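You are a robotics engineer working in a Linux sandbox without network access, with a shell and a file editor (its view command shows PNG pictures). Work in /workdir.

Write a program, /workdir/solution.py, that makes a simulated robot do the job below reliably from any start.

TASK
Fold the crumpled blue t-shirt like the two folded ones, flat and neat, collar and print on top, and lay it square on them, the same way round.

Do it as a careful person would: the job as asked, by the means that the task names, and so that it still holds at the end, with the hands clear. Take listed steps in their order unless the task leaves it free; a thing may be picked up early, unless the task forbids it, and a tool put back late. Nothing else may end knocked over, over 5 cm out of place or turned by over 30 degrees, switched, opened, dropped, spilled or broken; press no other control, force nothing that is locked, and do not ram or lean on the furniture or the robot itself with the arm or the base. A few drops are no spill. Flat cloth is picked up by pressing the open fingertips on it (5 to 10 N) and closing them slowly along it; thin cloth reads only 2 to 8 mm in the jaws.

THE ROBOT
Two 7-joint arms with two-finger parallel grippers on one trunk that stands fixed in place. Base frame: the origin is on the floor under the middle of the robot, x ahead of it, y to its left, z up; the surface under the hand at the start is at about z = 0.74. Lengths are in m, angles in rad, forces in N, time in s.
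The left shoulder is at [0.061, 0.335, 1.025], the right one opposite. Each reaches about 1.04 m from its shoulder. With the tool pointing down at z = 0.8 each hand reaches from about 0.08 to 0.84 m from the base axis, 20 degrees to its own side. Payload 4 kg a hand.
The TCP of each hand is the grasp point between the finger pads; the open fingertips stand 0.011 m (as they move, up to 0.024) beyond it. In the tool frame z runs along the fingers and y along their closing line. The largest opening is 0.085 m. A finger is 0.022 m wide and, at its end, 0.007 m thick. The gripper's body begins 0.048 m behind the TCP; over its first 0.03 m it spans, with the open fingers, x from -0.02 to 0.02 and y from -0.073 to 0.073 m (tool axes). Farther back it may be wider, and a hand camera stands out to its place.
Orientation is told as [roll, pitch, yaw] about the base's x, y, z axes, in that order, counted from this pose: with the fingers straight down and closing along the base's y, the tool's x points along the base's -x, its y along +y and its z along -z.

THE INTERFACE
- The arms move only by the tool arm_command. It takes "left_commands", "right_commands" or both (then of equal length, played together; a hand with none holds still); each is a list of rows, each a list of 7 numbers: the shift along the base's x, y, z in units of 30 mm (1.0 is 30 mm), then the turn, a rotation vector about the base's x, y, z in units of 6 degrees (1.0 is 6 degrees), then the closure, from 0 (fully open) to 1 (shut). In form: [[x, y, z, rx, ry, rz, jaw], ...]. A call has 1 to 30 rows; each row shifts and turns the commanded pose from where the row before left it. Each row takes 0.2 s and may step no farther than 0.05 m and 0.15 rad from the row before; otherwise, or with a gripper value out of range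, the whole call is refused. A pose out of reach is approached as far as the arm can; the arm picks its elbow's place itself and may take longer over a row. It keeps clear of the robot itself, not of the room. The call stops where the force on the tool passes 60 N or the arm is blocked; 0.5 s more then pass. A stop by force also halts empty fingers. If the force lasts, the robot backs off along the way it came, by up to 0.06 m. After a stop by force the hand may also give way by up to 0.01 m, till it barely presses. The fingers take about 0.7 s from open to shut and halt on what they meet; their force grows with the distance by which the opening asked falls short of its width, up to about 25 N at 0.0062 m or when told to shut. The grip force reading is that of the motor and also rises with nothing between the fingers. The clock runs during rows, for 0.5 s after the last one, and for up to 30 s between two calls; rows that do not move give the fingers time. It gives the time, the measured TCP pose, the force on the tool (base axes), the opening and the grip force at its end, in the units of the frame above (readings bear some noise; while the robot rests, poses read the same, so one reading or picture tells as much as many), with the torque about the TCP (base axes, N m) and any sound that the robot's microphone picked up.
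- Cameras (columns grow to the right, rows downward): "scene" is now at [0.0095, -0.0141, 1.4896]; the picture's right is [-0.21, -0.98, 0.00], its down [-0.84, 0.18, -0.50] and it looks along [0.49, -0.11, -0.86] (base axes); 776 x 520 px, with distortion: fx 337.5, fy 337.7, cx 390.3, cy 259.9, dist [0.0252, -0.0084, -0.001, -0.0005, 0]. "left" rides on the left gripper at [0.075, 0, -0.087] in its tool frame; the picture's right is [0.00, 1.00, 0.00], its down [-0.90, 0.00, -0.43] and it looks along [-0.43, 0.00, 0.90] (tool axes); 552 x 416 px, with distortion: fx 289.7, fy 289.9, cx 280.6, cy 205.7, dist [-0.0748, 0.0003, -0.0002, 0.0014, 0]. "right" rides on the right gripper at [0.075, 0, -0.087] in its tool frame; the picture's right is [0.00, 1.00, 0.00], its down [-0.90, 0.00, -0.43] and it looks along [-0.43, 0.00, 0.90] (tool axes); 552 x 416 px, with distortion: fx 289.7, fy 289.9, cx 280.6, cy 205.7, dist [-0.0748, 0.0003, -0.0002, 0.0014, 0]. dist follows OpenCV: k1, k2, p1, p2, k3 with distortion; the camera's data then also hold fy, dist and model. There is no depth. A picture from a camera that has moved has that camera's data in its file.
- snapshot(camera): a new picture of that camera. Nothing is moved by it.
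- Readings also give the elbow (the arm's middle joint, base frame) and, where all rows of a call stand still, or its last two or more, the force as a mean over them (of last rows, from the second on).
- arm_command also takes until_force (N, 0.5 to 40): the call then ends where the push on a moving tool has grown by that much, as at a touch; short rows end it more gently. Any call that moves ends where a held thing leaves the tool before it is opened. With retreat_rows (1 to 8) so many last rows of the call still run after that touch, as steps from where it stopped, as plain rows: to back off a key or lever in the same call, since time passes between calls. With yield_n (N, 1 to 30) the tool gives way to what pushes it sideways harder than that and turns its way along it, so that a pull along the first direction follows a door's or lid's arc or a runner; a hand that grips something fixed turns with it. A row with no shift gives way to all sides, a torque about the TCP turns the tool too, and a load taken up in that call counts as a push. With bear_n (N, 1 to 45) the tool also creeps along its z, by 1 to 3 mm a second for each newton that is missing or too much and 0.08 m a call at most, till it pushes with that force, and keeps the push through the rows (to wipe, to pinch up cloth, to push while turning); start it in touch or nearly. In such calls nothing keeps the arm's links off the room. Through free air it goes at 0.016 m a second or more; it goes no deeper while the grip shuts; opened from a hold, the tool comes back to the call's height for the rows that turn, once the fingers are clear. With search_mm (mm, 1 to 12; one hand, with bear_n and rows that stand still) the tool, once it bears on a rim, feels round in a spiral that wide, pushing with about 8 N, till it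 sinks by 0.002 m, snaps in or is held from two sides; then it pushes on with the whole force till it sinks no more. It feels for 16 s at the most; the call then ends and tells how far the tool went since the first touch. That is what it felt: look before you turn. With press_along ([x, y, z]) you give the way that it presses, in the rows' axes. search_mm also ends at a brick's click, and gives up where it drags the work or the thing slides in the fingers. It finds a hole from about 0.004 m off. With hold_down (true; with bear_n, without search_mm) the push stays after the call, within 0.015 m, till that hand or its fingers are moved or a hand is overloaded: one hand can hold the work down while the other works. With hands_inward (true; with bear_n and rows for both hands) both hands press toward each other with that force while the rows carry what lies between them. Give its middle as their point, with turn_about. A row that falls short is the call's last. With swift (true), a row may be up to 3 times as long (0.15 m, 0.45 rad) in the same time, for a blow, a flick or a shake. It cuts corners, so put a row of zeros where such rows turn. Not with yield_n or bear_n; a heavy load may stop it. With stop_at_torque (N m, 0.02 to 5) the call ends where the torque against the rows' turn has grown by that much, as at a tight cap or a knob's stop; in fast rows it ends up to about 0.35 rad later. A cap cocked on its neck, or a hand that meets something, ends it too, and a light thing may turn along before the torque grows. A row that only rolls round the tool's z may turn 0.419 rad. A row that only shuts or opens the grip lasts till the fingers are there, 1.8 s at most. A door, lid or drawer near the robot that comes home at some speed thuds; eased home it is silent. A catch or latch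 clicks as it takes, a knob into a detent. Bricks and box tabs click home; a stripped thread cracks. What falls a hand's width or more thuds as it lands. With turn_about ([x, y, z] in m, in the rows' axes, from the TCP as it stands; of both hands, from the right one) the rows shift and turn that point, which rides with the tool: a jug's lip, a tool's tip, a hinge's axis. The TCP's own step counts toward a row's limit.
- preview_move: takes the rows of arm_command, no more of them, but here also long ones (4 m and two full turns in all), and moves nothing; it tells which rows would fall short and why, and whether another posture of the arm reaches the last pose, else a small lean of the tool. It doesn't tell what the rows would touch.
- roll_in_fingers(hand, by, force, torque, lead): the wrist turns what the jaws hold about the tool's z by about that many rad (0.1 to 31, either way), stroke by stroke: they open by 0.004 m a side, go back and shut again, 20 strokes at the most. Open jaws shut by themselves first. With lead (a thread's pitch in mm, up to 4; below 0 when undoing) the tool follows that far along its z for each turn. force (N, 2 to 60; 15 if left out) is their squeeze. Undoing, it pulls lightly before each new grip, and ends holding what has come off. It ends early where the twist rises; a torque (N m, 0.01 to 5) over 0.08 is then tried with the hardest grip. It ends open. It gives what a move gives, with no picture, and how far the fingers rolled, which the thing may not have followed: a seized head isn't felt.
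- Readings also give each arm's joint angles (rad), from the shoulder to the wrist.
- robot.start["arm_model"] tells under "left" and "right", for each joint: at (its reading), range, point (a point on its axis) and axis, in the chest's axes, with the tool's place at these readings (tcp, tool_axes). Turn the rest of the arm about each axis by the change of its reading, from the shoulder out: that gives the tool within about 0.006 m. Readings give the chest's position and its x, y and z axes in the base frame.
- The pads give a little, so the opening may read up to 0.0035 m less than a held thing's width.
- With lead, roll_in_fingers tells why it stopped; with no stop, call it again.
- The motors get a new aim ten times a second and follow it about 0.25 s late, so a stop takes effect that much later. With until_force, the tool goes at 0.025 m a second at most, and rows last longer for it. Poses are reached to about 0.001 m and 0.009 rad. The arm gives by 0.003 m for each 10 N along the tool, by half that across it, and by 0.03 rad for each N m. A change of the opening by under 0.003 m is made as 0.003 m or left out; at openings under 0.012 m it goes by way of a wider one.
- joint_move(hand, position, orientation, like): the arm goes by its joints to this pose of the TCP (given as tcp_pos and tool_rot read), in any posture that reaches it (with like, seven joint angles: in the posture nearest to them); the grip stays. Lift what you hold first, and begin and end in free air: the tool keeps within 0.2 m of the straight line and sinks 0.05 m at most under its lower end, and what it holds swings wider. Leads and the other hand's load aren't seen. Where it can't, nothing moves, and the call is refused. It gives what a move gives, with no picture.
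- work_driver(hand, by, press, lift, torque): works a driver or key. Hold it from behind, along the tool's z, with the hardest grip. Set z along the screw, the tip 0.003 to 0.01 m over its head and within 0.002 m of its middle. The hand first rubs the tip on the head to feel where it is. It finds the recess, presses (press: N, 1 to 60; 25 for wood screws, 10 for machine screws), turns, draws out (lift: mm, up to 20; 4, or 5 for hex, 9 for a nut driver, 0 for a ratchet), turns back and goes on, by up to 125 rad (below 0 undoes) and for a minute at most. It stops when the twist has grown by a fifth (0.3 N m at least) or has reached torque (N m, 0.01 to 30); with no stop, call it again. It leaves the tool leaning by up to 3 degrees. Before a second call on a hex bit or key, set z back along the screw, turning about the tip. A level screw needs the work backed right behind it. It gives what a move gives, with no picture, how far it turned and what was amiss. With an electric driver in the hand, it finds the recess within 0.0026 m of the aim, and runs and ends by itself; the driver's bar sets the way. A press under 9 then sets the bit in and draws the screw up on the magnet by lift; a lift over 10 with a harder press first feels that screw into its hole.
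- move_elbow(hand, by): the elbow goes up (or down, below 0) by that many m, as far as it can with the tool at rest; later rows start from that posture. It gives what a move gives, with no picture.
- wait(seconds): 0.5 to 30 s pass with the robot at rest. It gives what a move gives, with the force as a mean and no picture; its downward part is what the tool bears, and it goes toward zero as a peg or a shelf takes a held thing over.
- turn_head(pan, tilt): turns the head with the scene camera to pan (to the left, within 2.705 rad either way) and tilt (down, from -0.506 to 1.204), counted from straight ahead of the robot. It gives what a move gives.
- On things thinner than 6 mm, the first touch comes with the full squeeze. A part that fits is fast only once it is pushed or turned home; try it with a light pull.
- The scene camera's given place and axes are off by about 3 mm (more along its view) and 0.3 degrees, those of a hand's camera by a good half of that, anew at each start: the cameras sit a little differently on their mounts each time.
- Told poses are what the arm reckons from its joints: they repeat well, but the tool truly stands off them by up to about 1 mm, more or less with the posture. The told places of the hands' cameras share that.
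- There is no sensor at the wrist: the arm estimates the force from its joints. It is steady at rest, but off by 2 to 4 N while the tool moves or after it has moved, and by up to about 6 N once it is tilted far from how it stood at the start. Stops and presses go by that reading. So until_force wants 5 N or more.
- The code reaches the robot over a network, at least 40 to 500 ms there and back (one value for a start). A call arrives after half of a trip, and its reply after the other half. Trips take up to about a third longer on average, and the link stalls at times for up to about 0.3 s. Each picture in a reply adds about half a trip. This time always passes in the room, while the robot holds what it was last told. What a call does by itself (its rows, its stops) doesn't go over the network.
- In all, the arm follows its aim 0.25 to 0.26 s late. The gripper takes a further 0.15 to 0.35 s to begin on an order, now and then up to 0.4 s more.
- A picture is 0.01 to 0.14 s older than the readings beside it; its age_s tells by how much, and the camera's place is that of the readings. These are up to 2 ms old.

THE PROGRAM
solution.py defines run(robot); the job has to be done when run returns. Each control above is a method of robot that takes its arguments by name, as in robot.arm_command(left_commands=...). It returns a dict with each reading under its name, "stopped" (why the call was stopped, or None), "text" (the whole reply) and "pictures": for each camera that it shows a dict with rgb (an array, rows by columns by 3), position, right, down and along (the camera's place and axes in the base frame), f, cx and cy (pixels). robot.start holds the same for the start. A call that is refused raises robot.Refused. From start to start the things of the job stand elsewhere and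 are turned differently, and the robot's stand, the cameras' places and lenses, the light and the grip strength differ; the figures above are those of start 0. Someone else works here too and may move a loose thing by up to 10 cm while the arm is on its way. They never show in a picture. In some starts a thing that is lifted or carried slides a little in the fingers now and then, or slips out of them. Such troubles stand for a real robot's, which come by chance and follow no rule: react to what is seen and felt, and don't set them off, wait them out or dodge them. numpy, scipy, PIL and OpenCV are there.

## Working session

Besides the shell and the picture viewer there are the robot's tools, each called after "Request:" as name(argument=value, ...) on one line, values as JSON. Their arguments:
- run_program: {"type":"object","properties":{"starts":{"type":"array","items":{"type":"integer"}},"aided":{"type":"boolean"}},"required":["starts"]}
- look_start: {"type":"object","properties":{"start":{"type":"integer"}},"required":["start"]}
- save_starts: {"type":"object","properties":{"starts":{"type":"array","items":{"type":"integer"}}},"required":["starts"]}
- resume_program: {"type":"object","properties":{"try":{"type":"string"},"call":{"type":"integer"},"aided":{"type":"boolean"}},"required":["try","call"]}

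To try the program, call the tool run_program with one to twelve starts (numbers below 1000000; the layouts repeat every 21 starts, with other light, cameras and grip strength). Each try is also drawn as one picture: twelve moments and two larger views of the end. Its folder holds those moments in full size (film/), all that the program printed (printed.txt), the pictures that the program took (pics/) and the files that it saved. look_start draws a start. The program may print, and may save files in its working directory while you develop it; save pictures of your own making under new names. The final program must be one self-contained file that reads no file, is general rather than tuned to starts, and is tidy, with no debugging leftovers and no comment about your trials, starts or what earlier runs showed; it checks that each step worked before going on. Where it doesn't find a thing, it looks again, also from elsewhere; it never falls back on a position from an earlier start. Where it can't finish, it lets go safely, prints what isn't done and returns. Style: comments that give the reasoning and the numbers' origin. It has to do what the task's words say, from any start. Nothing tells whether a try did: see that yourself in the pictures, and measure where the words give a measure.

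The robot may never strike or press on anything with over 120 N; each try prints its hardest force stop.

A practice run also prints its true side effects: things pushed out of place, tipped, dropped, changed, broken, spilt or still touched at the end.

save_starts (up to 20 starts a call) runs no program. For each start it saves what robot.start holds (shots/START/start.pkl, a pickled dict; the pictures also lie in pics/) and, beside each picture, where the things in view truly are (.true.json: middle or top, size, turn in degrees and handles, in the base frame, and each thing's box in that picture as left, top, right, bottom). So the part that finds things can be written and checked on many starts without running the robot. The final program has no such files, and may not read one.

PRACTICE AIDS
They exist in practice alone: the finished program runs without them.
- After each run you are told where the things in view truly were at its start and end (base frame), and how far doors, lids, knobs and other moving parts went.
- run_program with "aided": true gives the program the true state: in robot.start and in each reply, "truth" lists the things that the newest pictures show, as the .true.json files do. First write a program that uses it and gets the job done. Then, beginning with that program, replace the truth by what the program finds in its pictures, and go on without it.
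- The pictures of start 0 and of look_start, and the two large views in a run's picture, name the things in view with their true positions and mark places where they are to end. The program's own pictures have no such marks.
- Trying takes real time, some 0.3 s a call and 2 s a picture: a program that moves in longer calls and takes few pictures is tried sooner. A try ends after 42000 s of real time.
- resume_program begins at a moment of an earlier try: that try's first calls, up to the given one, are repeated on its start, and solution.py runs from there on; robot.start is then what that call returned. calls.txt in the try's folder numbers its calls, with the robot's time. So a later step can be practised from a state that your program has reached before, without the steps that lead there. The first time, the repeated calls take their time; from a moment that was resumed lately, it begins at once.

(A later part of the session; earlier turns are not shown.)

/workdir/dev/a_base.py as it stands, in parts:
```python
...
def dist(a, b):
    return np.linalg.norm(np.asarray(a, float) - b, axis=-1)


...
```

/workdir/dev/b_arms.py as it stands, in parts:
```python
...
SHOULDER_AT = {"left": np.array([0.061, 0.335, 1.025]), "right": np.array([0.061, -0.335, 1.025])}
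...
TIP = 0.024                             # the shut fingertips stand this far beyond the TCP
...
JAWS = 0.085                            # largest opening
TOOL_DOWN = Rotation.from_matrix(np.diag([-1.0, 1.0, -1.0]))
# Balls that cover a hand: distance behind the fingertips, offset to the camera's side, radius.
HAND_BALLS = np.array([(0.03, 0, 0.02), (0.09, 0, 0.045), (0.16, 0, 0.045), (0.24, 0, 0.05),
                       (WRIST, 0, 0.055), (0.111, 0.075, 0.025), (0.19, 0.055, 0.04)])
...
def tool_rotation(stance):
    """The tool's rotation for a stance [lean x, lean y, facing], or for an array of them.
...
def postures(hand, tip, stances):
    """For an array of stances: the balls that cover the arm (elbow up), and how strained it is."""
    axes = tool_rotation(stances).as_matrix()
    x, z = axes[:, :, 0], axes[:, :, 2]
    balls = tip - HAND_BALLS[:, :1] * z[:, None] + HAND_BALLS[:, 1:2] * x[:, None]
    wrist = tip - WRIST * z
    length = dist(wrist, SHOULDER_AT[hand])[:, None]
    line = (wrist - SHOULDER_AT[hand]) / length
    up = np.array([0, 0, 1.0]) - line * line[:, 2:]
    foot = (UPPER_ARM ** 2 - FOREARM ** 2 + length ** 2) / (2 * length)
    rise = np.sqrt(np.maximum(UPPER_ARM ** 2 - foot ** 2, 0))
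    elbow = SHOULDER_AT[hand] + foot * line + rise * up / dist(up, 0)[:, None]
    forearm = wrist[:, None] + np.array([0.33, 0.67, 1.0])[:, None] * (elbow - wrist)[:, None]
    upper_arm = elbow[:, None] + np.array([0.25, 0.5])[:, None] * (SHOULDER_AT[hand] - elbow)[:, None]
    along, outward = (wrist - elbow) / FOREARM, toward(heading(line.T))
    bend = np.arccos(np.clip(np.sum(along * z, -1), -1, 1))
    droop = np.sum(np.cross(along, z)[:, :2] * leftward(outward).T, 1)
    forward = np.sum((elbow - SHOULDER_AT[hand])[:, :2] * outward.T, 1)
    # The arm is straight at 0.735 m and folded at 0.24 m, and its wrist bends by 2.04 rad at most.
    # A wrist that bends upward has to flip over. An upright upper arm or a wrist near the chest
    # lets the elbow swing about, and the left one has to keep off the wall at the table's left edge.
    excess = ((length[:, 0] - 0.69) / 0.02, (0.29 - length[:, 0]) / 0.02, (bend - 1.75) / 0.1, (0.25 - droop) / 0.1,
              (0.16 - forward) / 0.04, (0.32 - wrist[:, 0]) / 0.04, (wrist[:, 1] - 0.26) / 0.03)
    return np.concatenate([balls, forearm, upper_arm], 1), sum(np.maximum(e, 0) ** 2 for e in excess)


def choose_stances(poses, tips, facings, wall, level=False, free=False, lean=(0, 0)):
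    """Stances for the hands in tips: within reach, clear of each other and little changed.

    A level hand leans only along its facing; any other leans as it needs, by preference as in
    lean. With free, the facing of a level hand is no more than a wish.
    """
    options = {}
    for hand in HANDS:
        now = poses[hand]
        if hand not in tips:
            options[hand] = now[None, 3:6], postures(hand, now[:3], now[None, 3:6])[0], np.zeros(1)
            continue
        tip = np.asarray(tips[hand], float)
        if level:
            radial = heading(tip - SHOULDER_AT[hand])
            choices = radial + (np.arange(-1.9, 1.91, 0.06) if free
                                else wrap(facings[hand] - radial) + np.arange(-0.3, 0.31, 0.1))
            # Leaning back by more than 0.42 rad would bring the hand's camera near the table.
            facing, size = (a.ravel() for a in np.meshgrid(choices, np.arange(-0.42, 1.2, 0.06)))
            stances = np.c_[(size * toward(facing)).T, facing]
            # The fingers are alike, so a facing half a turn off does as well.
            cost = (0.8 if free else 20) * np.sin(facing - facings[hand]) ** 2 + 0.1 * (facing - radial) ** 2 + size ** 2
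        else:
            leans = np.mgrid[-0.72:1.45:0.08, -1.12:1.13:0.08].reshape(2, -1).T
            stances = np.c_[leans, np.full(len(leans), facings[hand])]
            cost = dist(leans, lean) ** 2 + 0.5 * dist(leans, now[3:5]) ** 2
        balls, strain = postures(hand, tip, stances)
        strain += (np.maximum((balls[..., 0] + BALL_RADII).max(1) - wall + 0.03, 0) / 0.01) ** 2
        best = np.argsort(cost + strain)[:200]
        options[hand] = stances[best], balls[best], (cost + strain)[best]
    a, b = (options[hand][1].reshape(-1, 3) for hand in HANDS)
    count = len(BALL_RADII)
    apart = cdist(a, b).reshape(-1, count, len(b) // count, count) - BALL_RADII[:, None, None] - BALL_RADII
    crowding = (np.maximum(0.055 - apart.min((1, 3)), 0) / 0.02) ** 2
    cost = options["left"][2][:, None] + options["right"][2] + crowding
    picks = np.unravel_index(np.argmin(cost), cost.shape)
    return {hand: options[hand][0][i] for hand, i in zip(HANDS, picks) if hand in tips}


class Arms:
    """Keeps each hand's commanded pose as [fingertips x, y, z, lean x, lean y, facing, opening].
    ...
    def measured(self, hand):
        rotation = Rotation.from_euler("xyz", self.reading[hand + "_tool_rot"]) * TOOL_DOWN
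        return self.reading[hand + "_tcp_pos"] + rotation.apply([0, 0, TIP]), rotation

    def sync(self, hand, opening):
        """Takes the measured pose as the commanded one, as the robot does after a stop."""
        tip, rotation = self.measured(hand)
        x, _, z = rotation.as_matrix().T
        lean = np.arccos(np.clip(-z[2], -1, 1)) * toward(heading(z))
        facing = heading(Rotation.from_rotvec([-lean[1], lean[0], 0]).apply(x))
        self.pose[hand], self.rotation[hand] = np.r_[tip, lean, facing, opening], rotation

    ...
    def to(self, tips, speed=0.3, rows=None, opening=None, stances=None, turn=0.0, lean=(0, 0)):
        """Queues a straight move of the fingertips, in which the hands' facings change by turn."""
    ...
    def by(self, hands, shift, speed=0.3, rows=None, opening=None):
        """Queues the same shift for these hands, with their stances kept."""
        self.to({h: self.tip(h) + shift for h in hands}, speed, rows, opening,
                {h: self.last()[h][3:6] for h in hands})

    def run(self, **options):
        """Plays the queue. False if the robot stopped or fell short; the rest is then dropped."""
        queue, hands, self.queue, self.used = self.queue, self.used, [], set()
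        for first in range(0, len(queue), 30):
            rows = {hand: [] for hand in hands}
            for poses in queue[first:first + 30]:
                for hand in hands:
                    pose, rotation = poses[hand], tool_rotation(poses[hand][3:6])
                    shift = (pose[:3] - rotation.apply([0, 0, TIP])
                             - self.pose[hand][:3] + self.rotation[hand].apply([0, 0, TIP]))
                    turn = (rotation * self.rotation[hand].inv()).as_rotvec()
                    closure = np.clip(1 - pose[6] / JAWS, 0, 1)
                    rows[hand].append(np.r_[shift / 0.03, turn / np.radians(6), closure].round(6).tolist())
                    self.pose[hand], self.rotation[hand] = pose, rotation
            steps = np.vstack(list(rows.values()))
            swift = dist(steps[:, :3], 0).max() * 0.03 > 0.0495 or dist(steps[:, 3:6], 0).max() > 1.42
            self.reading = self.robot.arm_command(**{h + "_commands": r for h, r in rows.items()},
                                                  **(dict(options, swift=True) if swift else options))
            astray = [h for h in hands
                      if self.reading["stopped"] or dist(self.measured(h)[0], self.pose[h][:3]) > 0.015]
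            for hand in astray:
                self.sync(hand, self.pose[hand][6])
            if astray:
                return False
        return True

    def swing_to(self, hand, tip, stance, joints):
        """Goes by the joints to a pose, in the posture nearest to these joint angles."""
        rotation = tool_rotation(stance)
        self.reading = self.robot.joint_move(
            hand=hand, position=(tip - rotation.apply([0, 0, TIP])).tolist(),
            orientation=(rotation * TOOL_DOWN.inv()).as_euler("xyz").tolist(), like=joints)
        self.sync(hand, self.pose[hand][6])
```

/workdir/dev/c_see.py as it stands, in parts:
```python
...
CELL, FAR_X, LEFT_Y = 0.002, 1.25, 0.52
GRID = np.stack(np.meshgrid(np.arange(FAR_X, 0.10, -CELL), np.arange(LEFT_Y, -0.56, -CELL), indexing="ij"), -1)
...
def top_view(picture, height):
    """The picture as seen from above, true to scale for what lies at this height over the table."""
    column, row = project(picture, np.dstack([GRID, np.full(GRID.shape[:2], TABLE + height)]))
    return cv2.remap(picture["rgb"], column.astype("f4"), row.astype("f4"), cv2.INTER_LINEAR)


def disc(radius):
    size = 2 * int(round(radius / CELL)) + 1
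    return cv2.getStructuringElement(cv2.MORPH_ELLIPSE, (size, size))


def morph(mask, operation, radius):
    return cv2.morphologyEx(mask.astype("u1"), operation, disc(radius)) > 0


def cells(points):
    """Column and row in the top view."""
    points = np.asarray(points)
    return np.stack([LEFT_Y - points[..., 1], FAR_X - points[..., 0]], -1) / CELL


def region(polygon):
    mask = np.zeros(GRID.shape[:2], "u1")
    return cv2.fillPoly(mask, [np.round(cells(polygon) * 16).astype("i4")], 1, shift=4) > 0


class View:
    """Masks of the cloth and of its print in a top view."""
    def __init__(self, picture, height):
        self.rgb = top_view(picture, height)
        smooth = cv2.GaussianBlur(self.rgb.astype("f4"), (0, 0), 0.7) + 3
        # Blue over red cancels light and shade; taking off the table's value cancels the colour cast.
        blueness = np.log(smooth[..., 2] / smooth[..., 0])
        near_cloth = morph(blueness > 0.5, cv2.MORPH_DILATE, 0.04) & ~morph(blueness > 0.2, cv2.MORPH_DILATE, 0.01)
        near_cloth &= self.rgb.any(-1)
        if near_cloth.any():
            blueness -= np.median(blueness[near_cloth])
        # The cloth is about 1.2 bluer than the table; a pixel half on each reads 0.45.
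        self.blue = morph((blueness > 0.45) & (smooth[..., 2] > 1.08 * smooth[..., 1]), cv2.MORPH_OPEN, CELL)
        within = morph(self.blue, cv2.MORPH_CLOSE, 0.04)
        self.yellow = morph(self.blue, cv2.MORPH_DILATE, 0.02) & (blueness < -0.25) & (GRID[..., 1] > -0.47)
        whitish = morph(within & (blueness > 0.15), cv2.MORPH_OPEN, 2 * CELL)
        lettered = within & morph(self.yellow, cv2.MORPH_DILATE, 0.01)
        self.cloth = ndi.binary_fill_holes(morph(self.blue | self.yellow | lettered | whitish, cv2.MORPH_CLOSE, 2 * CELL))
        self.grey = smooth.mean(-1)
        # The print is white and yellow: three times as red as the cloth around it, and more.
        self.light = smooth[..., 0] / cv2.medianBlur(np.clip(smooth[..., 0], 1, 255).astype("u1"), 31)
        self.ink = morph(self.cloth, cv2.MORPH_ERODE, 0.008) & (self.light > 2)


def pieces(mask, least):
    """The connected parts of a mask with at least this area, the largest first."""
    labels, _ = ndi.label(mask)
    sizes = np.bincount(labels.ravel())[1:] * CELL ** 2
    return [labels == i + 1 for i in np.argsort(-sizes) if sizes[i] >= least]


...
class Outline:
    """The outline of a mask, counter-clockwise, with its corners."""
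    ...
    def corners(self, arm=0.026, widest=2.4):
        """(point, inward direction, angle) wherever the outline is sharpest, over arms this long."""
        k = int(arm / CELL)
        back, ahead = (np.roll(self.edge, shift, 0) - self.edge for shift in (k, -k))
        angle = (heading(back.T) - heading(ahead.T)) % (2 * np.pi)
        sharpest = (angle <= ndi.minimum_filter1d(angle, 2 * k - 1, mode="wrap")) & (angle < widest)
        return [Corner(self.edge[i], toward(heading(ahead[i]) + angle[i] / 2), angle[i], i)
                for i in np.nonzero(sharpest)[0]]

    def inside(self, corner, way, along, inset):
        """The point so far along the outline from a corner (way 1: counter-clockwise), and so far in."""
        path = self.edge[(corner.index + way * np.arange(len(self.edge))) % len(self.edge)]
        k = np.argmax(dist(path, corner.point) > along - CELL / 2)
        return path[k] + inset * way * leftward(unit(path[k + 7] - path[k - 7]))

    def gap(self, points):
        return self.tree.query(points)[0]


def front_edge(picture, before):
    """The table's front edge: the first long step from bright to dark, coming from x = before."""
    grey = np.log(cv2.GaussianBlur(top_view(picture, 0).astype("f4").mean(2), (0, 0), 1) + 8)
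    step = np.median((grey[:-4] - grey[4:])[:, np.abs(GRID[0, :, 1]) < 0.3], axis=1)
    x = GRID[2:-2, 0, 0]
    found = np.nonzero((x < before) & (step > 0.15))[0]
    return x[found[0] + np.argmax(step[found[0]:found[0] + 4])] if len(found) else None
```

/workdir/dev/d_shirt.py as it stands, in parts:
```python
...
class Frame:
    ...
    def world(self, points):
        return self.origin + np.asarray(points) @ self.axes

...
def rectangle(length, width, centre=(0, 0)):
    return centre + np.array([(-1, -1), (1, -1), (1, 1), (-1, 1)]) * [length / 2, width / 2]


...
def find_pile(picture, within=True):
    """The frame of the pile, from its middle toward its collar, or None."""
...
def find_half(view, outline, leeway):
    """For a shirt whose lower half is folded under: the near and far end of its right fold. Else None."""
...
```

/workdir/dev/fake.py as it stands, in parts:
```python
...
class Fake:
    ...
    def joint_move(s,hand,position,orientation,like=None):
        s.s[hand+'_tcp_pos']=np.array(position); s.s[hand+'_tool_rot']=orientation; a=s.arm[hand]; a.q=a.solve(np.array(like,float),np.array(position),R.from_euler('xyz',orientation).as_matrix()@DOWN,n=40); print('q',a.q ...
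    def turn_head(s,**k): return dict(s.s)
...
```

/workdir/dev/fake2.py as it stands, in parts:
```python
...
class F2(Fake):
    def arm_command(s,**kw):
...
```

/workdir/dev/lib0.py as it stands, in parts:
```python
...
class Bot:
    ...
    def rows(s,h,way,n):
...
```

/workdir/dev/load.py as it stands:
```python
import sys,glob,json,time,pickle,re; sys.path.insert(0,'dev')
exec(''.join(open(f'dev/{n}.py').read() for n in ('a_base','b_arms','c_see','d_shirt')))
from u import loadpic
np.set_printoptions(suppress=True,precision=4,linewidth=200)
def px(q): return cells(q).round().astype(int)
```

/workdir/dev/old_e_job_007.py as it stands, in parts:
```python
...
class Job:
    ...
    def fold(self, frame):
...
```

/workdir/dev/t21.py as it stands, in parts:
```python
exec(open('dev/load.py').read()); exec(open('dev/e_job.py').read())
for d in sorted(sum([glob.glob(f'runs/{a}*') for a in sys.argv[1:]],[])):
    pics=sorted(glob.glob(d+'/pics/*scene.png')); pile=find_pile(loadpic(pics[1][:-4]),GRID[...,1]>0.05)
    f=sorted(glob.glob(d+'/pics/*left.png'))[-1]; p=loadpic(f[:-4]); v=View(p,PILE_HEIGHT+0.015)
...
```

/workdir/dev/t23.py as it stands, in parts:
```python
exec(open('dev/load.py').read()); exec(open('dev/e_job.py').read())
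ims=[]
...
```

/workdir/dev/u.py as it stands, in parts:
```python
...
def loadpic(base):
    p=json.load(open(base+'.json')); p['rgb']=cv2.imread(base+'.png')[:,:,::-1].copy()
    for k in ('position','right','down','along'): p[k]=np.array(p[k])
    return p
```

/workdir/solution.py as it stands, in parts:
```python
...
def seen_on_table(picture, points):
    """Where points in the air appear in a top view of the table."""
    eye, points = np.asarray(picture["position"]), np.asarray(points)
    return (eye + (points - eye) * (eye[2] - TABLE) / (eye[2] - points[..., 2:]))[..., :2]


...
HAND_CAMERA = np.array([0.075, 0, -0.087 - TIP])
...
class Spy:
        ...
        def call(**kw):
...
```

View /workdir/dev/m.jpg

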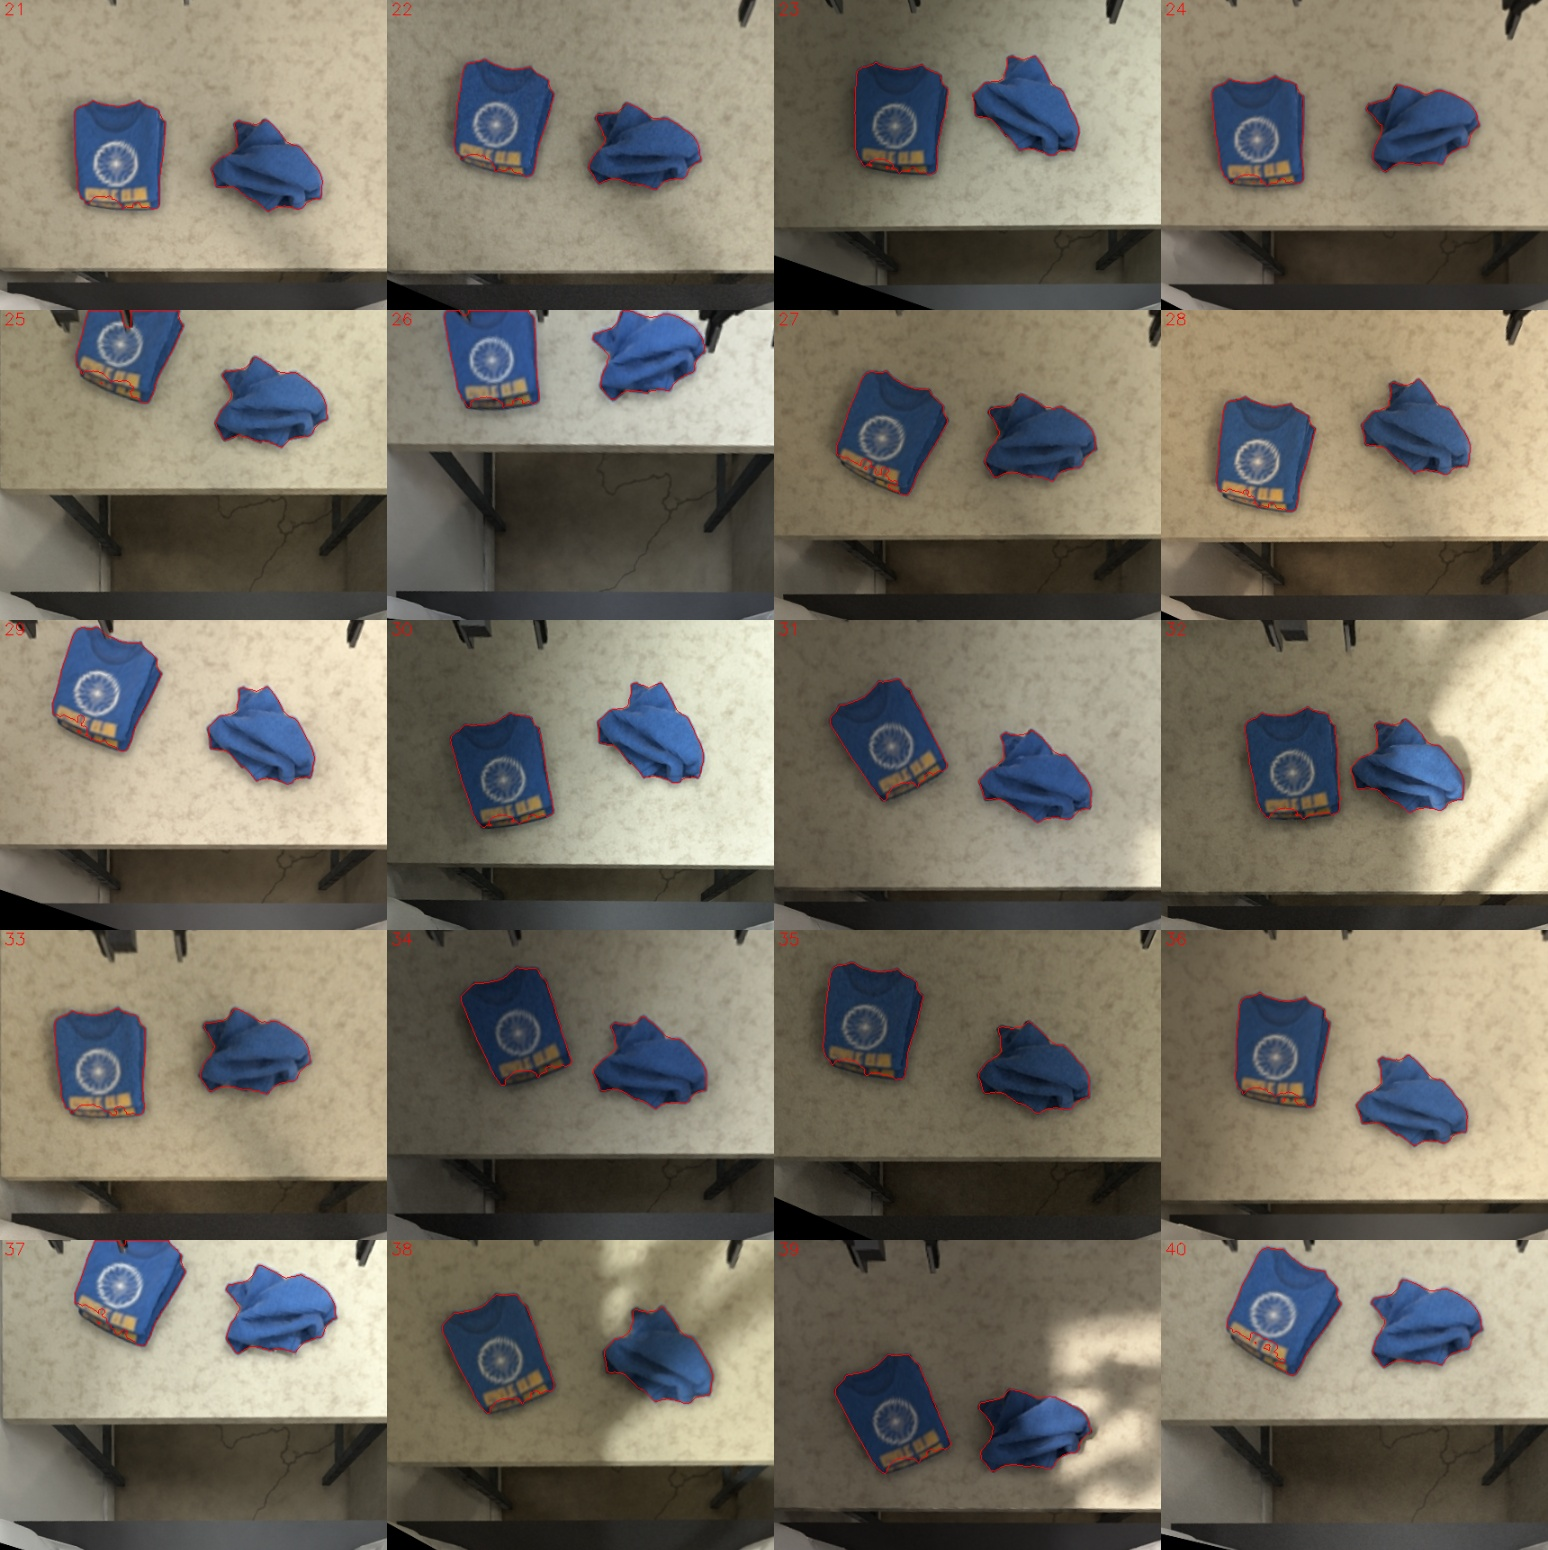

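```bash
cd /workdir; grep -n -B12 -A6 "0.0058" dev/old_e_job_009.py dev/old_e_job_012.py dev/x6.py dev/lib1.py | cut -c1-190 | head -120; grep -n "def pinch" -A22 dev/old_e_job_007.py | cut -c1-190; cat > dev/t24.py <<'E'
exec(open('dev/load.py').read())
import io,contextlib
def sc(view,within,R=0.041):
    light = (np.clip(view.light - 1, 0, 2) / 2 + ~view.blue) * view.cloth
    size = int(0.06 / CELL)
    off_rim = np.abs(CELL * np.hypot(*np.mgrid[-size:size + 1, -size:size + 1]) - R)
    rim, beside = off_rim < 0.003, np.abs(off_rim - 0.009) < 0.002
    score = cv2.filter2D(light.astype("f4"), -1, (rim / rim.sum() - beside / beside.sum()).astype("f4"))*within
    return round(float(score.max()),2)
for d in sorted(sum([glob.glob(f'runs/{a}*') for a in sys.argv[1:]],[])):
    pics=sorted(glob.glob(d+'/pics/*scene.png')); pile=find_pile(loadpic(pics[1][:-4]),GRID[...,1]>0.05); last=None
    for f in pics[2:]:
        v=View(loadpic(f[:-4]),0.005); ps=pieces(v.cloth&~region(pile.world(rectangle(0.27,0.25)))&(GRID[...,1]>-0.53),0.03)
        if not ps: continue
        o=Outline(ps[0]); b=io.StringIO()
        with contextlib.redirect_stdout(b): h=find_half(v,o,60)
        if h is None or (last is not None and dist(last,h[0])<0.003): continue
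        last=h[0]; print(f[5:].replace('/pics',''),sc(v,o.mask),b.getvalue().split('seen')[1].strip())
E
python3 dev/t24.py 017 018 019
```

```text
70:    def pinch(self, spots, facings, gap=PINCH_GAP, depth=0.002):
71-        arms = self.arms
72-        stances = choose_stances(arms.last(), {h: above(spots[h], 0) for h in spots}, facings, level=True)
73-
74-        def step(height, **how):
75-            arms.to({h: above(spots[h], height + 0.010 * np.sin(dist(stances[h][:2], 0))) for h in spots},
76-                    stances=stances, **how)
77-
78-        step(0.06, speed=0.6, opening=gap)
79-        step(0.011, rows=1)
80-        step(-depth, rows=1)
81-        step(-depth - 0.001, rows=1)
82-        for k, opening in enumerate(np.linspace(gap, 0.013, 4)[1:]):
83-            step(-depth + 0.001 * (-1) ** k, rows=1, opening=opening)
84-        arms.by(spots, 0, rows=1, opening=0.0)
85-        arms.by(spots, 0, rows=1)
86-        self.play(spots)
87-
88:    def pinch_corners(self, corners):
89-        self.pinch({h: c.point + INSET * c.inward for h, c in corners.items()},
90-                   {h: heading(c.inward) for h, c in corners.items()})
91-
92-    def let_go(self, hands, gap=PINCH_GAP, lift=0.07):
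93-        self.arms.by(hands, 0, rows=1, opening=gap)
94-        self.arms.by(hands, [0, 0, lift], speed=0.4)
95-
96-    def put_down(self, hands):
97-        arms = self.arms
98-        if hands:
99-            arms.to({h: above(arms.tip(h), min(arms.tip(h)[2] - TABLE, 0.025)) for h in hands})
100-            self.let_go(hands, lift=0.1)
101-
102-    def park(self, hands=HANDS):
103-        self.arms.to({h: PARK[h] for h in hands}, 0.6, stances={h: [0.25, 0, 0] for h in hands})
104-
105-    def carry(self, tips, **how):
106-        """Moves both hands; they turn with the line between them."""
107-        before = self.arms.tip("left") - self.arms.tip("right")
108-        turn = wrap(heading(np.subtract(tips["left"], tips["right"])) - heading(before))
109-        self.arms.to(tips, turn=turn, **how)
110-
017_start18/031_scene.png 1.2 [ 0.0842  0.2273 -0.0078 -0.0035  0.0825  0.0044  0.1666 -0.1622] error 2.8 area 0.0769
017_start18/079_scene.png 1.3 [ 0.114   0.2455 -0.0252  0.0074  0.0969  0.0052  0.1528 -0.1536] error 18.8 area 0.0775
017_start19/031_scene.png 1.26 [ 0.093   0.2317 -0.0157 -0.0057  0.0982  0.0056  0.1473 -0.1589] error 4.0 area 0.0757
017_start19/072_scene.png 1.3 [ 0.087   0.2284 -0.0058  0.0004  0.0961  0.0028  0.1626 -0.1619] error 1.0 area 0.0768
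017_start5/031_scene.png 0.78 [ 0.1107  0.2395 -0.0322  0.0068  0.0994  0.0066  0.1458 -0.1571] error 18.3 area 0.0779
017_start5/073_scene.png 1.32 [ 0.0825  0.2175 -0.0029  0.0025  0.1007  0.0027  0.1717 -0.1605] error 2.2 area 0.0738
017_start9/031_scene.png 1.25 [ 0.0809  0.2255 -0.0107 -0.0028  0.0908  0.003   0.1663 -0.1581] error 1.7 area 0.0753
018_start18/031_scene.png 1.17 [ 0.0836  0.2237 -0.0113 -0.0003  0.0894  0.0031  0.1554 -0.159 ] error 1.3 area 0.0746
018_start19/031_scene.png 1.14 [ 0.088   0.2345 -0.0068 -0.005   0.0925  0.0075  0.1542 -0.1614] error 2.7 area 0.0743
018_start5/031_scene.png 0.57 [ 0.0882  0.237  -0.0158 -0.0018  0.0862  0.0065  0.1574 -0.1551] error 4.7 area 0.0765
018_start9/031_scene.png 1.27 [ 0.0852  0.2263 -0.0092 -0.0071  0.0946  0.004   0.1582 -0.159 ] error 1.2 area 0.0755
019_start0/031_scene.png 0.75 [ 0.0867  0.2341 -0.0036 -0.0089  0.0924  0.0032  0.1589 -0.1606] error 1.9 area 0.0778
019_start13/031_scene.png 1.17 [ 0.0815  0.2245 -0.0122  0.0002  0.091   0.0009  0.1632 -0.154 ] error 1.7 area 0.0739
019_start19/031_scene.png 1.26 [ 0.0896  0.2359 -0.0067 -0.001   0.0978  0.0032  0.1603 -0.1609] error 2.2 area 0.0786
019_start7/031_scene.png 1.25 [ 0.0875  0.2318 -0.0078 -0.0039  0.0861  0.0041  0.1611 -0.1591] error 2.2 area 0.0766
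```

```bash
cd /workdir; grep -n "def pinch(" -A22 dev/old_e_job_009.py dev/old_e_job_012.py dev/old_e_job_014.py | cut -c1-190 | sed 's/dev.old_e_job_//'; grep -n "ridge" dev/*.py | grep -v "^dev/e_job\|old_e_job_01[46]" | cut -c1-200; for r in 008 009 010 011 012 013; do echo $r; cat runs/${r}_*/printed.txt | grep -A2 "pinch" | grep -oE " o 0\.00[0-9]+ [0-9.]+" | tr '\n' ' ' | cut -c1-700; echo; done
```

```text
009.py:59:    def pinch(self, spots, facings, weight=0.8, drift=(0, 0), gap=PINCH_GAP, depth=0.002):
009.py-60-        arms = self.arms
009.py-61-        stances = choose_stances(arms.last(), {h: above(spots[h], 0) for h in spots}, facings, level=weight)
009.py-62-
009.py-63-        def step(height, part=0.0, **how):
009.py-64-            arms.to({h: above(spots[h] + part * np.asarray(drift), height + 0.010 * np.sin(dist(stances[h][:2], 0)))
009.py-65-                     for h in spots}, stances=stances, **how)
009.py-66-
009.py-67-        step(0.06, speed=0.6, opening=gap)
009.py-68-        step(0.011, rows=1)
009.py-69-        step(-depth, rows=1)
009.py-70-        step(-depth - 0.001, rows=1)
009.py-71-        for k, opening in enumerate(np.linspace(gap, 0.013, 4)[1:]):
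009.py-72-            step(-depth + 0.001 * (-1) ** k, k / 3, rows=1, opening=opening)
009.py-73-        step(-depth, 1, rows=1, opening=0.0)
009.py-74-        arms.by(spots, 0, rows=1)
009.py-75-        self.play(spots)
009.py-76-
009.py-77-    def pinch_corners(self, corners):
009.py-78-        self.pinch({h: c.point + INSET * c.inward for h, c in corners.items()},
009.py-79-                   {h: heading(c.inward) for h, c in corners.items()})
009.py-80-
009.py-81-    def pinch_line(self, ends, **how):
--
012.py:59:    def pinch(self, spots, facings, weight=0.8, drift=(0, 0), gap=PINCH_GAP, depth=0.002):
012.py-60-        arms = self.arms
012.py-61-        stances = choose_stances(arms.last(), {h: above(spots[h], 0) for h in spots}, facings, level=weight)
012.py-62-
012.py-63-        def step(height, part=0.0, **how):
012.py-64-            arms.to({h: above(spots[h] + part * np.asarray(drift), height + 0.010 * np.sin(dist(stances[h][:2], 0)))
012.py-65-                     for h in spots}, stances=stances, **how)
012.py-66-
012.py-67-        step(0.06, speed=0.6, opening=gap)
012.py-68-        step(0.011, rows=1)
012.py-69-        step(-depth, rows=1)
012.py-70-        step(-depth - 0.001, rows=1)
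012.py-71-        for k, opening in enumerate(np.linspace(gap, 0.013, 4)[1:]):
012.py-72-            step(-depth + 0.001 * (-1) ** k, k / 3, rows=1, opening=opening)
012.py-73-        for opening in (0.0045, 0.0045, 0.0):
012.py-74-            arms.by(spots, 0, rows=1, opening=opening)
012.py-75-        self.play(spots)
012.py-76-
012.py-77-    def pinch_corners(self, corners):
012.py-78-        self.pinch({h: c.point + INSET * c.inward for h, c in corners.items()},
012.py-79-                   {h: heading(c.inward) for h, c in corners.items()})
012.py-80-
012.py-81-    def pinch_line(self, ends, **how):
--
014.py:65:    def pinch(self, spots, facings, free=False, gap=PINCH_GAP, ridge=0.0058):
014.py-66-        arms = self.arms
014.py-67-        stances = choose_stances(arms.last(), {h: above(spots[h], 0) for h in spots}, facings, arms.wall, True, free)
014.py-68-
014.py-69-        def step(height, **how):
014.py-70-            arms.to({h: above(spots[h], height + 0.010 * np.sin(dist(stances[h][:2], 0))) for h in spots},
014.py-71-                    stances=stances, **how)
014.py-72-
014.py-73-        step(0.06, speed=0.6, opening=gap)
014.py-74-        for height in (0.011, -0.002, -0.003):
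014.py-75-            step(height, rows=1)
014.py-76-        for opening, height in zip(np.linspace(gap, 0.013, 4)[1:], (-0.001, -0.003, -0.001)):
014.py-77-            step(height, rows=1, opening=opening)
014.py-78-        for opening in (0.0, ridge, 0.0):
014.py-79-            arms.by(spots, 0, rows=1, opening=opening)
014.py-80-        self.play(spots)
014.py-81-
014.py-82-    def pinch_corners(self, corners):
014.py-83-        self.pinch({h: c.point + INSET * c.inward for h, c in corners.items()},
014.py-84-                   {h: heading(c.inward) for h, c in corners.items()}, free=True)
014.py-85-
014.py-86-    def let_go(self, hands, away=(0, 0), gap=PINCH_GAP, rise=0.06):
014.py-87-        self.arms.by(hands, 0, rows=1, opening=gap)
dev/old_e_job_009.py:82:        """Pinches a ridge along the line between two points; gives the hand that has the first."""
dev/old_e_job_012.py:82:        """Pinches a ridge along the line between two points; gives the hand that has the first."""
008

009
 o 0.0047 4.5  o 0.0059 10.5  o 0.0031 4.0  o 0.0039 8.4  o 0.0043 3.7  o 0.0047 4.2  o 0.0031 5.3  o 0.0047 6.0  o 0.0043 10.8  o 0.0047 3.1  o 0.0035 6.5  o 0.0039 6.3  o 0.0039 4.8  o 0.0043 6.5  o 0.0039 4.6  o 0.0043 6.3  o 0.0025 27.9  o 0.0035 10.4  o 0.004 8.9  o 0.0045 7.4  o 0.0055 13.9  o 0.0045 7.3  o 0.0045 28.0  o 0.0045 27.7  o 0.0047 5.0  o 0.004 4.8  o 0.0025 28.1  o 0.0045 8.8  o 0.0032 7.0  o 0.0025 27.6  o 0.0035 4.1  o 0.0045 8.5  o 0.0016 45.0  o 0.0036 45.2  o 0.0032 10.2  o 0.004 16.1  o 0.004 17.3  o 0.004 12.6  o 0.0032 39.7  o 0.004 16.1  o 0.0032 10.6  o 0.0048 9.1  o 0.0024 44.8  o 0.0044 19.7  o 0.006 12.8  o 0.004 9.8  o 0.0052 7.6  o 0.004 12.1  o 0.0055 3.9  

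010
 o 0.006 7.2 

011
 o 0.0031 3.5  o 0.0043 7.4 

012
 o 0.0061 5.1  o 0.004 25.6  o 0.0044 6.6  o 0.0036 25.6  o 0.0044 5.3  o 0.0036 16.1  o 0.0048 26.6  o 0.004 7.4  o 0.0023 42.2  o 0.0049 5.2  o 0.004 6.4  o 0.0032 42.9  o 0.0029 43.0  o 0.0036 42.3  o 0.0036 42.5  o 0.0036 42.9  o 0.0049 5.9  o 0.0043 5.0  o 0.0027 19.4  o 0.0035 19.9  o 0.0041 2.9  o 0.0043 4.6  o 0.0041 20.5  o 0.0035 19.7  o 0.0065 7.9  o 0.0059 5.7  o 0.004 3.2  o 0.0052 4.2  o 0.0029 5.0  o 0.004 10.8  o 0.0032 28.8  o 0.0032 37.6  o 0.0023 37.9  o 0.0036 12.3 

013
 o 0.0053 5.2  o 0.0044 6.6  o 0.0053 5.5  o 0.0036 26.0  o 0.004 25.7  o 0.0043 7.0  o 0.0043 9.3  o 0.0029 15.0  o 0.004 9.0  o 0.0036 9.7  o 0.004 13.6  o 0.0043 9.4  o 0.0036 10.1  o 0.0029 8.9  o 0.0049 42.8  o 0.0043 15.1  o 0.0029 15.9  o 0.0036 11.5  o 0.004 9.7  o 0.004 4.8  o 0.004 5.1  o 0.0029 4.4  o 0.0044 6.6  o 0.0036 27.7  o 0.0044 8.5  o 0.0047 4.1  o 0.0025 27.9  o 0.0036 27.9  o 0.0021 27.9  o 0.004 28.0  o 0.004 4.1  o 0.0029 38.0  o 0.0036 12.7  o 0.0043 9.2  o 0.0036 9.0  o 0.004 14.1  o 0.0043 12.5  o 0.0049 6.1  o 0.0036 5.0  o 0.004 14.3  o 0.0049 8.7  o 0.004 10.6 
```

```bash
cd /workdir; for f in a_base b_arms c_see d_shirt e_job; do cp dev/$f.py dev/old_${f}_019.py; done
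cat > dev/a_base.py <<'E'
"""Folds the crumpled blue t-shirt and lays it on the pile of folded ones.

The cloth is limp and keeps no crease, so every fold is made by hanging the shirt from two
pinches and laying it down along a path:

1. open it up by two far-apart corners, till one of its sides lies free;
2. lay it flat and print up by the hem corner and the sleeve tip of that side;
3. hang it from the middle of both side seams and lay it down with the lower half underneath;
4. hang it from its right fold line and lay it on the pile in an S, which folds both sides under.

After each step a picture decides which step comes next, so a slip or a shirt that someone has
moved only sets the job back. At the end the result is measured from above, and redone if need be.
Lengths are in m and angles in rad; heights count from the table top.
"""
import collections
import itertools

import cv2
import numpy as np
from scipy import ndimage as ndi
from scipy.spatial import cKDTree
from scipy.spatial.distance import cdist
from scipy.spatial.transform import Rotation

HANDS = ("left", "right")
TABLE = 0.74        # z of the table top, as given


# ---------------------------------------------------------------- plane geometry

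def unit(v):
    return np.asarray(v, float) / np.linalg.norm(v)


def dist(a, b):
    return np.linalg.norm(np.asarray(a, float) - b, axis=-1)


def heading(v):
    return np.arctan2(v[1], v[0])


def toward(angle):
    return np.array([np.cos(angle), np.sin(angle)])


def wrap(angle):
    return (angle + np.pi) % (2 * np.pi) - np.pi


def leftward(v):
    return np.array([-v[1], v[0]])


def above(xy, height):
    return np.array([xy[0], xy[1], TABLE + height])


def other(hand):
    return HANDS[1 - HANDS.index(hand)]


def resample(line, step):
    """Points at equal steps along a polyline."""
    line = np.asarray(line, float)
    length = np.r_[0, np.cumsum(dist(line[1:], line[:-1]))]
    at = np.arange(0, length[-1], step)
    return np.stack([np.interp(at, length, line[:, 0]), np.interp(at, length, line[:, 1])], 1)


def rectangle(size):
    return np.array([(-1, -1), (1, -1), (1, 1), (-1, 1)]) * size / 2


class Frame:
    """Coordinates on the table: u along a heading, v to its left."""

    def __init__(self, origin, angle):
        self.origin, self.angle = np.asarray(origin, float), wrap(angle)
        self.axes = np.array([toward(angle), leftward(toward(angle))])

    def world(self, points):
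        return self.origin + np.asarray(points) @ self.axes

    def local(self, points):
        return (np.asarray(points) - self.origin) @ self.axes.T

E
python3 - <<'E'
s=open('dev/b_arms.py').read()
def rep(a,b):
    global s
    assert s.count(a)==1,a
    s=s.replace(a,b)
rep("""# Balls that cover a hand: distance behind the fingertips, offset to the camera's side, radius.
""","""HAND_CAMERA = np.array([0.075, 0, -0.087 - TIP])    # from the fingertips, in the tool's axes
# Balls that cover a hand: distance behind the fingertips, offset to the camera's side, radius.
# Five more cover the arm; those at the elbow are large, since the arm picks the elbow's place itself.
""")
rep("""    # The arm is straight at 0.735 m and folded at 0.24 m, and its wrist bends by 2.04 rad at most.
    # A wrist that bends upward has to flip over. An upright upper arm or a wrist near the chest
    # lets the elbow swing about, and the left one has to keep off the wall at the table's left edge.
    excess = ((length[:, 0] - 0.69) / 0.02, (0.29 - length[:, 0]) / 0.02, (bend - 1.75) / 0.1, (0.25 - droop) / 0.1,
              (0.16 - forward) / 0.04, (0.32 - wrist[:, 0]) / 0.04, (wrist[:, 1] - 0.26) / 0.03)
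""","""    excess = ((length[:, 0] - 0.69) / 0.02,     # the arm is straight at 0.735 m
              (0.29 - length[:, 0]) / 0.02,     # and folded at 0.24 m
              (bend - 1.75) / 0.1,              # the wrist bends by 2.04 rad at most
              (0.25 - droop) / 0.1,             # and has to flip over to bend upward
              (0.16 - forward) / 0.04,          # an upright upper arm lets the elbow swing about
              (0.32 - wrist[:, 0]) / 0.04,      # and so does a wrist near the chest
              (wrist[:, 1] - 0.22) / 0.03)      # the elbow stands 0.12 m further left, by the side wall
""")
rep("""    A level hand leans only along its facing; any other leans as it needs, by preference as in
    lean. With free, the facing of a level hand is no more than a wish.
""","""    A level hand leans only along its facing; any other leans as it needs, by preference as in
    lean. With free, the facing of a level hand is no more than a wish. wall is the back wall's x.
""")
rep("""            cost = (0.8 if free else 20) * np.sin(facing - facings[hand]) ** 2 + 0.1 * (facing - radial) ** 2 + size ** 2
""","""            cost = (0.8 if free else 20) * np.sin(facing - facings[hand]) ** 2
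            cost += 0.1 * (facing - radial) ** 2 + size ** 2
""")
rep("""    crowding = (np""","""    # The robot refuses to bring its arms closer than about 0.03 m; a gap of 0.055 m leaves a margin.
    crowding = (np""")
rep("""        for hand in HANDS:
            self.sync(hand, self.opening(hand) if self.opening(hand) > 0.015 else 0.0)
""","""        for hand in HANDS:
            self.sync(hand, self.opening(hand))
""")
rep("""            swift = dist(steps[:, :3], 0).max() * 0.03 > 0.0495 or dist(steps[:, 3:6], 0).max() > 1.42
            self.reading = self.robot.arm_command(**{h + "_commands": r for h, r in rows.items()},
                                                  **(dict(options, swift=True) if swift else options))
            astray = [h for h in hands
                      if self.reading["stopped"] or dist(self.measured(h)[0], self.pose[h][:3]) > 0.015]
""","""            # A plain row may shift by 0.05 m and turn by 0.15 rad: 1.67 and 1.43 in the rows' units.
            swift = dist(steps[:, :3], 0).max() > 1.65 or dist(steps[:, 3:6], 0).max() > 1.42
            done = self.call("arm_command", **{h + "_commands": r for h, r in rows.items()},
                             **(dict(options, swift=True) if swift else options))
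            astray = [h for h in hands if not done or dist(self.measured(h)[0], self.pose[h][:3]) > 0.015]
""")
rep("""    def run(self, **options):""","""    def call(self, control, **arguments):
        \"\"\"Uses one of the robot's controls. False if it was refused or stopped.\"\"\"
        try:
            self.reading = getattr(self.robot, control)(**arguments)
        except self.robot.Refused as reason:
            print("Refused:", reason)
            return False
        return not self.reading["stopped"]

    def run(self, **options):""")
rep("""        self.reading = self.robot.joint_move(
            hand=hand, position=(tip - rotation.apply([0, 0, TIP])).tolist(),
            orientation=(rotation * TOOL_DOWN.inv()).as_euler("xyz").tolist(), like=joints)
""","""        self.call("joint_move", hand=hand, position=(tip - rotation.apply([0, 0, TIP])).tolist(),
                  orientation=(rotation * TOOL_DOWN.inv()).as_euler("xyz").tolist(), like=joints)
""")
open('dev/b_arms.py','w').write(s+"\n")

s=open('dev/c_see.py').read()
rep('''def disc(radius):
    size = 2 * int(round(radius / CELL)) + 1
    return cv2.getStructuringElement(cv2.MORPH_ELLIPSE, (size, size))


def morph(mask, operation, radius):
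    return cv2.morphologyEx(mask.astype("u1"), operation, disc(radius)) > 0


def cells(points):
    """Column and row in the top view."""
    points = np.asarray(points)
    return np.stack([LEFT_Y - points[..., 1], FAR_X - points[..., 0]], -1) / CELL


def region(polygon):
    mask = np.zeros(GRID.shape[:2], "u1")
    return cv2.fillPoly(mask, [np.round(cells(polygon) * 16).astype("i4")], 1, shift=4) > 0
''','''def seen_on_table(picture, point):
    """Where a point in the air appears in a top view of the table."""
    eye = np.asarray(picture["position"])
    return (eye + (point - eye) * (eye[2] - TABLE) / (eye[2] - point[2]))[:2]


def morph(mask, operation, radius):
    size = 2 * int(round(radius / CELL)) + 1
    disc = cv2.getStructuringElement(cv2.MORPH_ELLIPSE, (size, size))
    return cv2.morphologyEx(mask.astype("u1"), operation, disc) > 0


def region(polygon):
    """The mask of a polygon on the table."""
    cells = np.round(([LEFT_Y, FAR_X] - polygon[:, ::-1]) / CELL).astype("i4")
    return cv2.fillPoly(np.zeros(GRID.shape[:2], "u1"), [cells], 1) > 0
''')
rep('''        self.rgb = top_view(picture, height)
        smooth = cv2.GaussianBlur(self.rgb.astype("f4"), (0, 0), 0.7) + 3
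''','''        rgb = top_view(picture, height)
        self.rgb = rgb  #DEV
        smooth = cv2.GaussianBlur(rgb.astype("f4"), (0, 0), 0.7) + 3
''')
rep("near_cloth &= self.rgb.any(-1)","near_cloth &= rgb.any(-1)")
rep('''        within = morph(self.blue, cv2.MORPH_CLOSE, 0.04)
        self.yellow = morph(self.blue, cv2.MORPH_DILATE, 0.02) & (blueness < -0.25) & (GRID[..., 1] > -0.47)
''','''        # The yellow text belongs to the cloth, but not the wooden bench past the table's right edge.
        self.yellow = morph(self.blue, cv2.MORPH_DILATE, 0.02) & (blueness < -0.25) & (GRID[..., 1] > -0.47)
        within = morph(self.blue, cv2.MORPH_CLOSE, 0.04)
''')
rep('''        self.cloth = ndi.binary_fill_holes(morph(self.blue | self.yellow | lettered | whitish, cv2.MORPH_CLOSE, 2 * CELL))
        self.grey = smooth.mean(-1)
''','''        cloth = morph(self.blue | self.yellow | lettered | whitish, cv2.MORPH_CLOSE, 2 * CELL)
        self.cloth = ndi.binary_fill_holes(cloth)
''')
rep('''        """(point, inward direction, angle) wherever the outline is sharpest, over arms this long."""''','''        """The corners sharper than widest, measured over arms this long; the sharpest one in any case."""''')
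rep("& (angle < widest)\n","& (angle <= max(widest, angle.min()))\n")
a=s.index("    def inside("); b=s.index("def front_edge")
s=s[:a]+'''    def gap(self, points):
        return self.tree.query(points)[0]

    def fit(self, frame, model):
        """The frame, shifted and turned till the model's points lie on the outline.

        Points far from it count less and less, so that a corner that is folded over does no harm.
        """
        for limit in np.linspace(0.04, 0.008, 25):
            points = frame.world(model)
            gap, index = self.tree.query(points)
            weight = 1 / (1 + (gap / limit) ** 2)[:, None] ** 2
            start, end = ((weight * p).sum(0) / weight.sum() for p in (points, self.edge[index]))
            spread = (weight * (points - start)).T @ (self.edge[index] - end)
            turn = np.arctan2(spread[0, 1] - spread[1, 0], np.trace(spread))
            frame = Frame(Frame(end, turn).world(frame.origin - start), frame.angle + turn)
        return frame


'''+s[b:]
open('dev/c_see.py','w').write(s)
E
grep -n "sharpest = " dev/c_see.py; tail -c 300 dev/c_see.py | cat -A | tail -3
cat > dev/d_shirt.py <<'E'

# ---------------------------------------------------------------- the shirt and the pile

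# The flat shirt's outline, measured in top views: u from the hem to the collar, v from its middle line.
HEM, ARMPIT, CUFF, SLEEVE, SHOULDER, NECK, COLLAR, NAPE = np.array(
    [(0, 0.15), (0.24, 0.157), (0.232, 0.195), (0.312, 0.246), (0.382, 0.133), (0.416, 0.066), (0.43, 0.053),
     (0.416, 0)])
HALF_OUTLINE = np.array([(0, 0), HEM, ARMPIT, CUFF, SLEEVE, SHOULDER, NECK, COLLAR, NAPE])
OUTLINE = np.vstack([resample(HALF_OUTLINE, 0.006), resample(HALF_OUTLINE[::-1] * [1, -1], 0.006)])
# Its print and the shirts of the pile, measured likewise. The print is a wheel over a line of text.
WHEEL_RADIUS, WHEEL_U, TEXT_BELOW_WHEEL, TEXT_SIZE = 0.041, 0.283, 0.065, (0.024, 0.132)
FOLDED, WHEEL_BELOW_MIDDLE, PILE_HEIGHT = np.array([0.229, 0.189]), 0.034, 0.041
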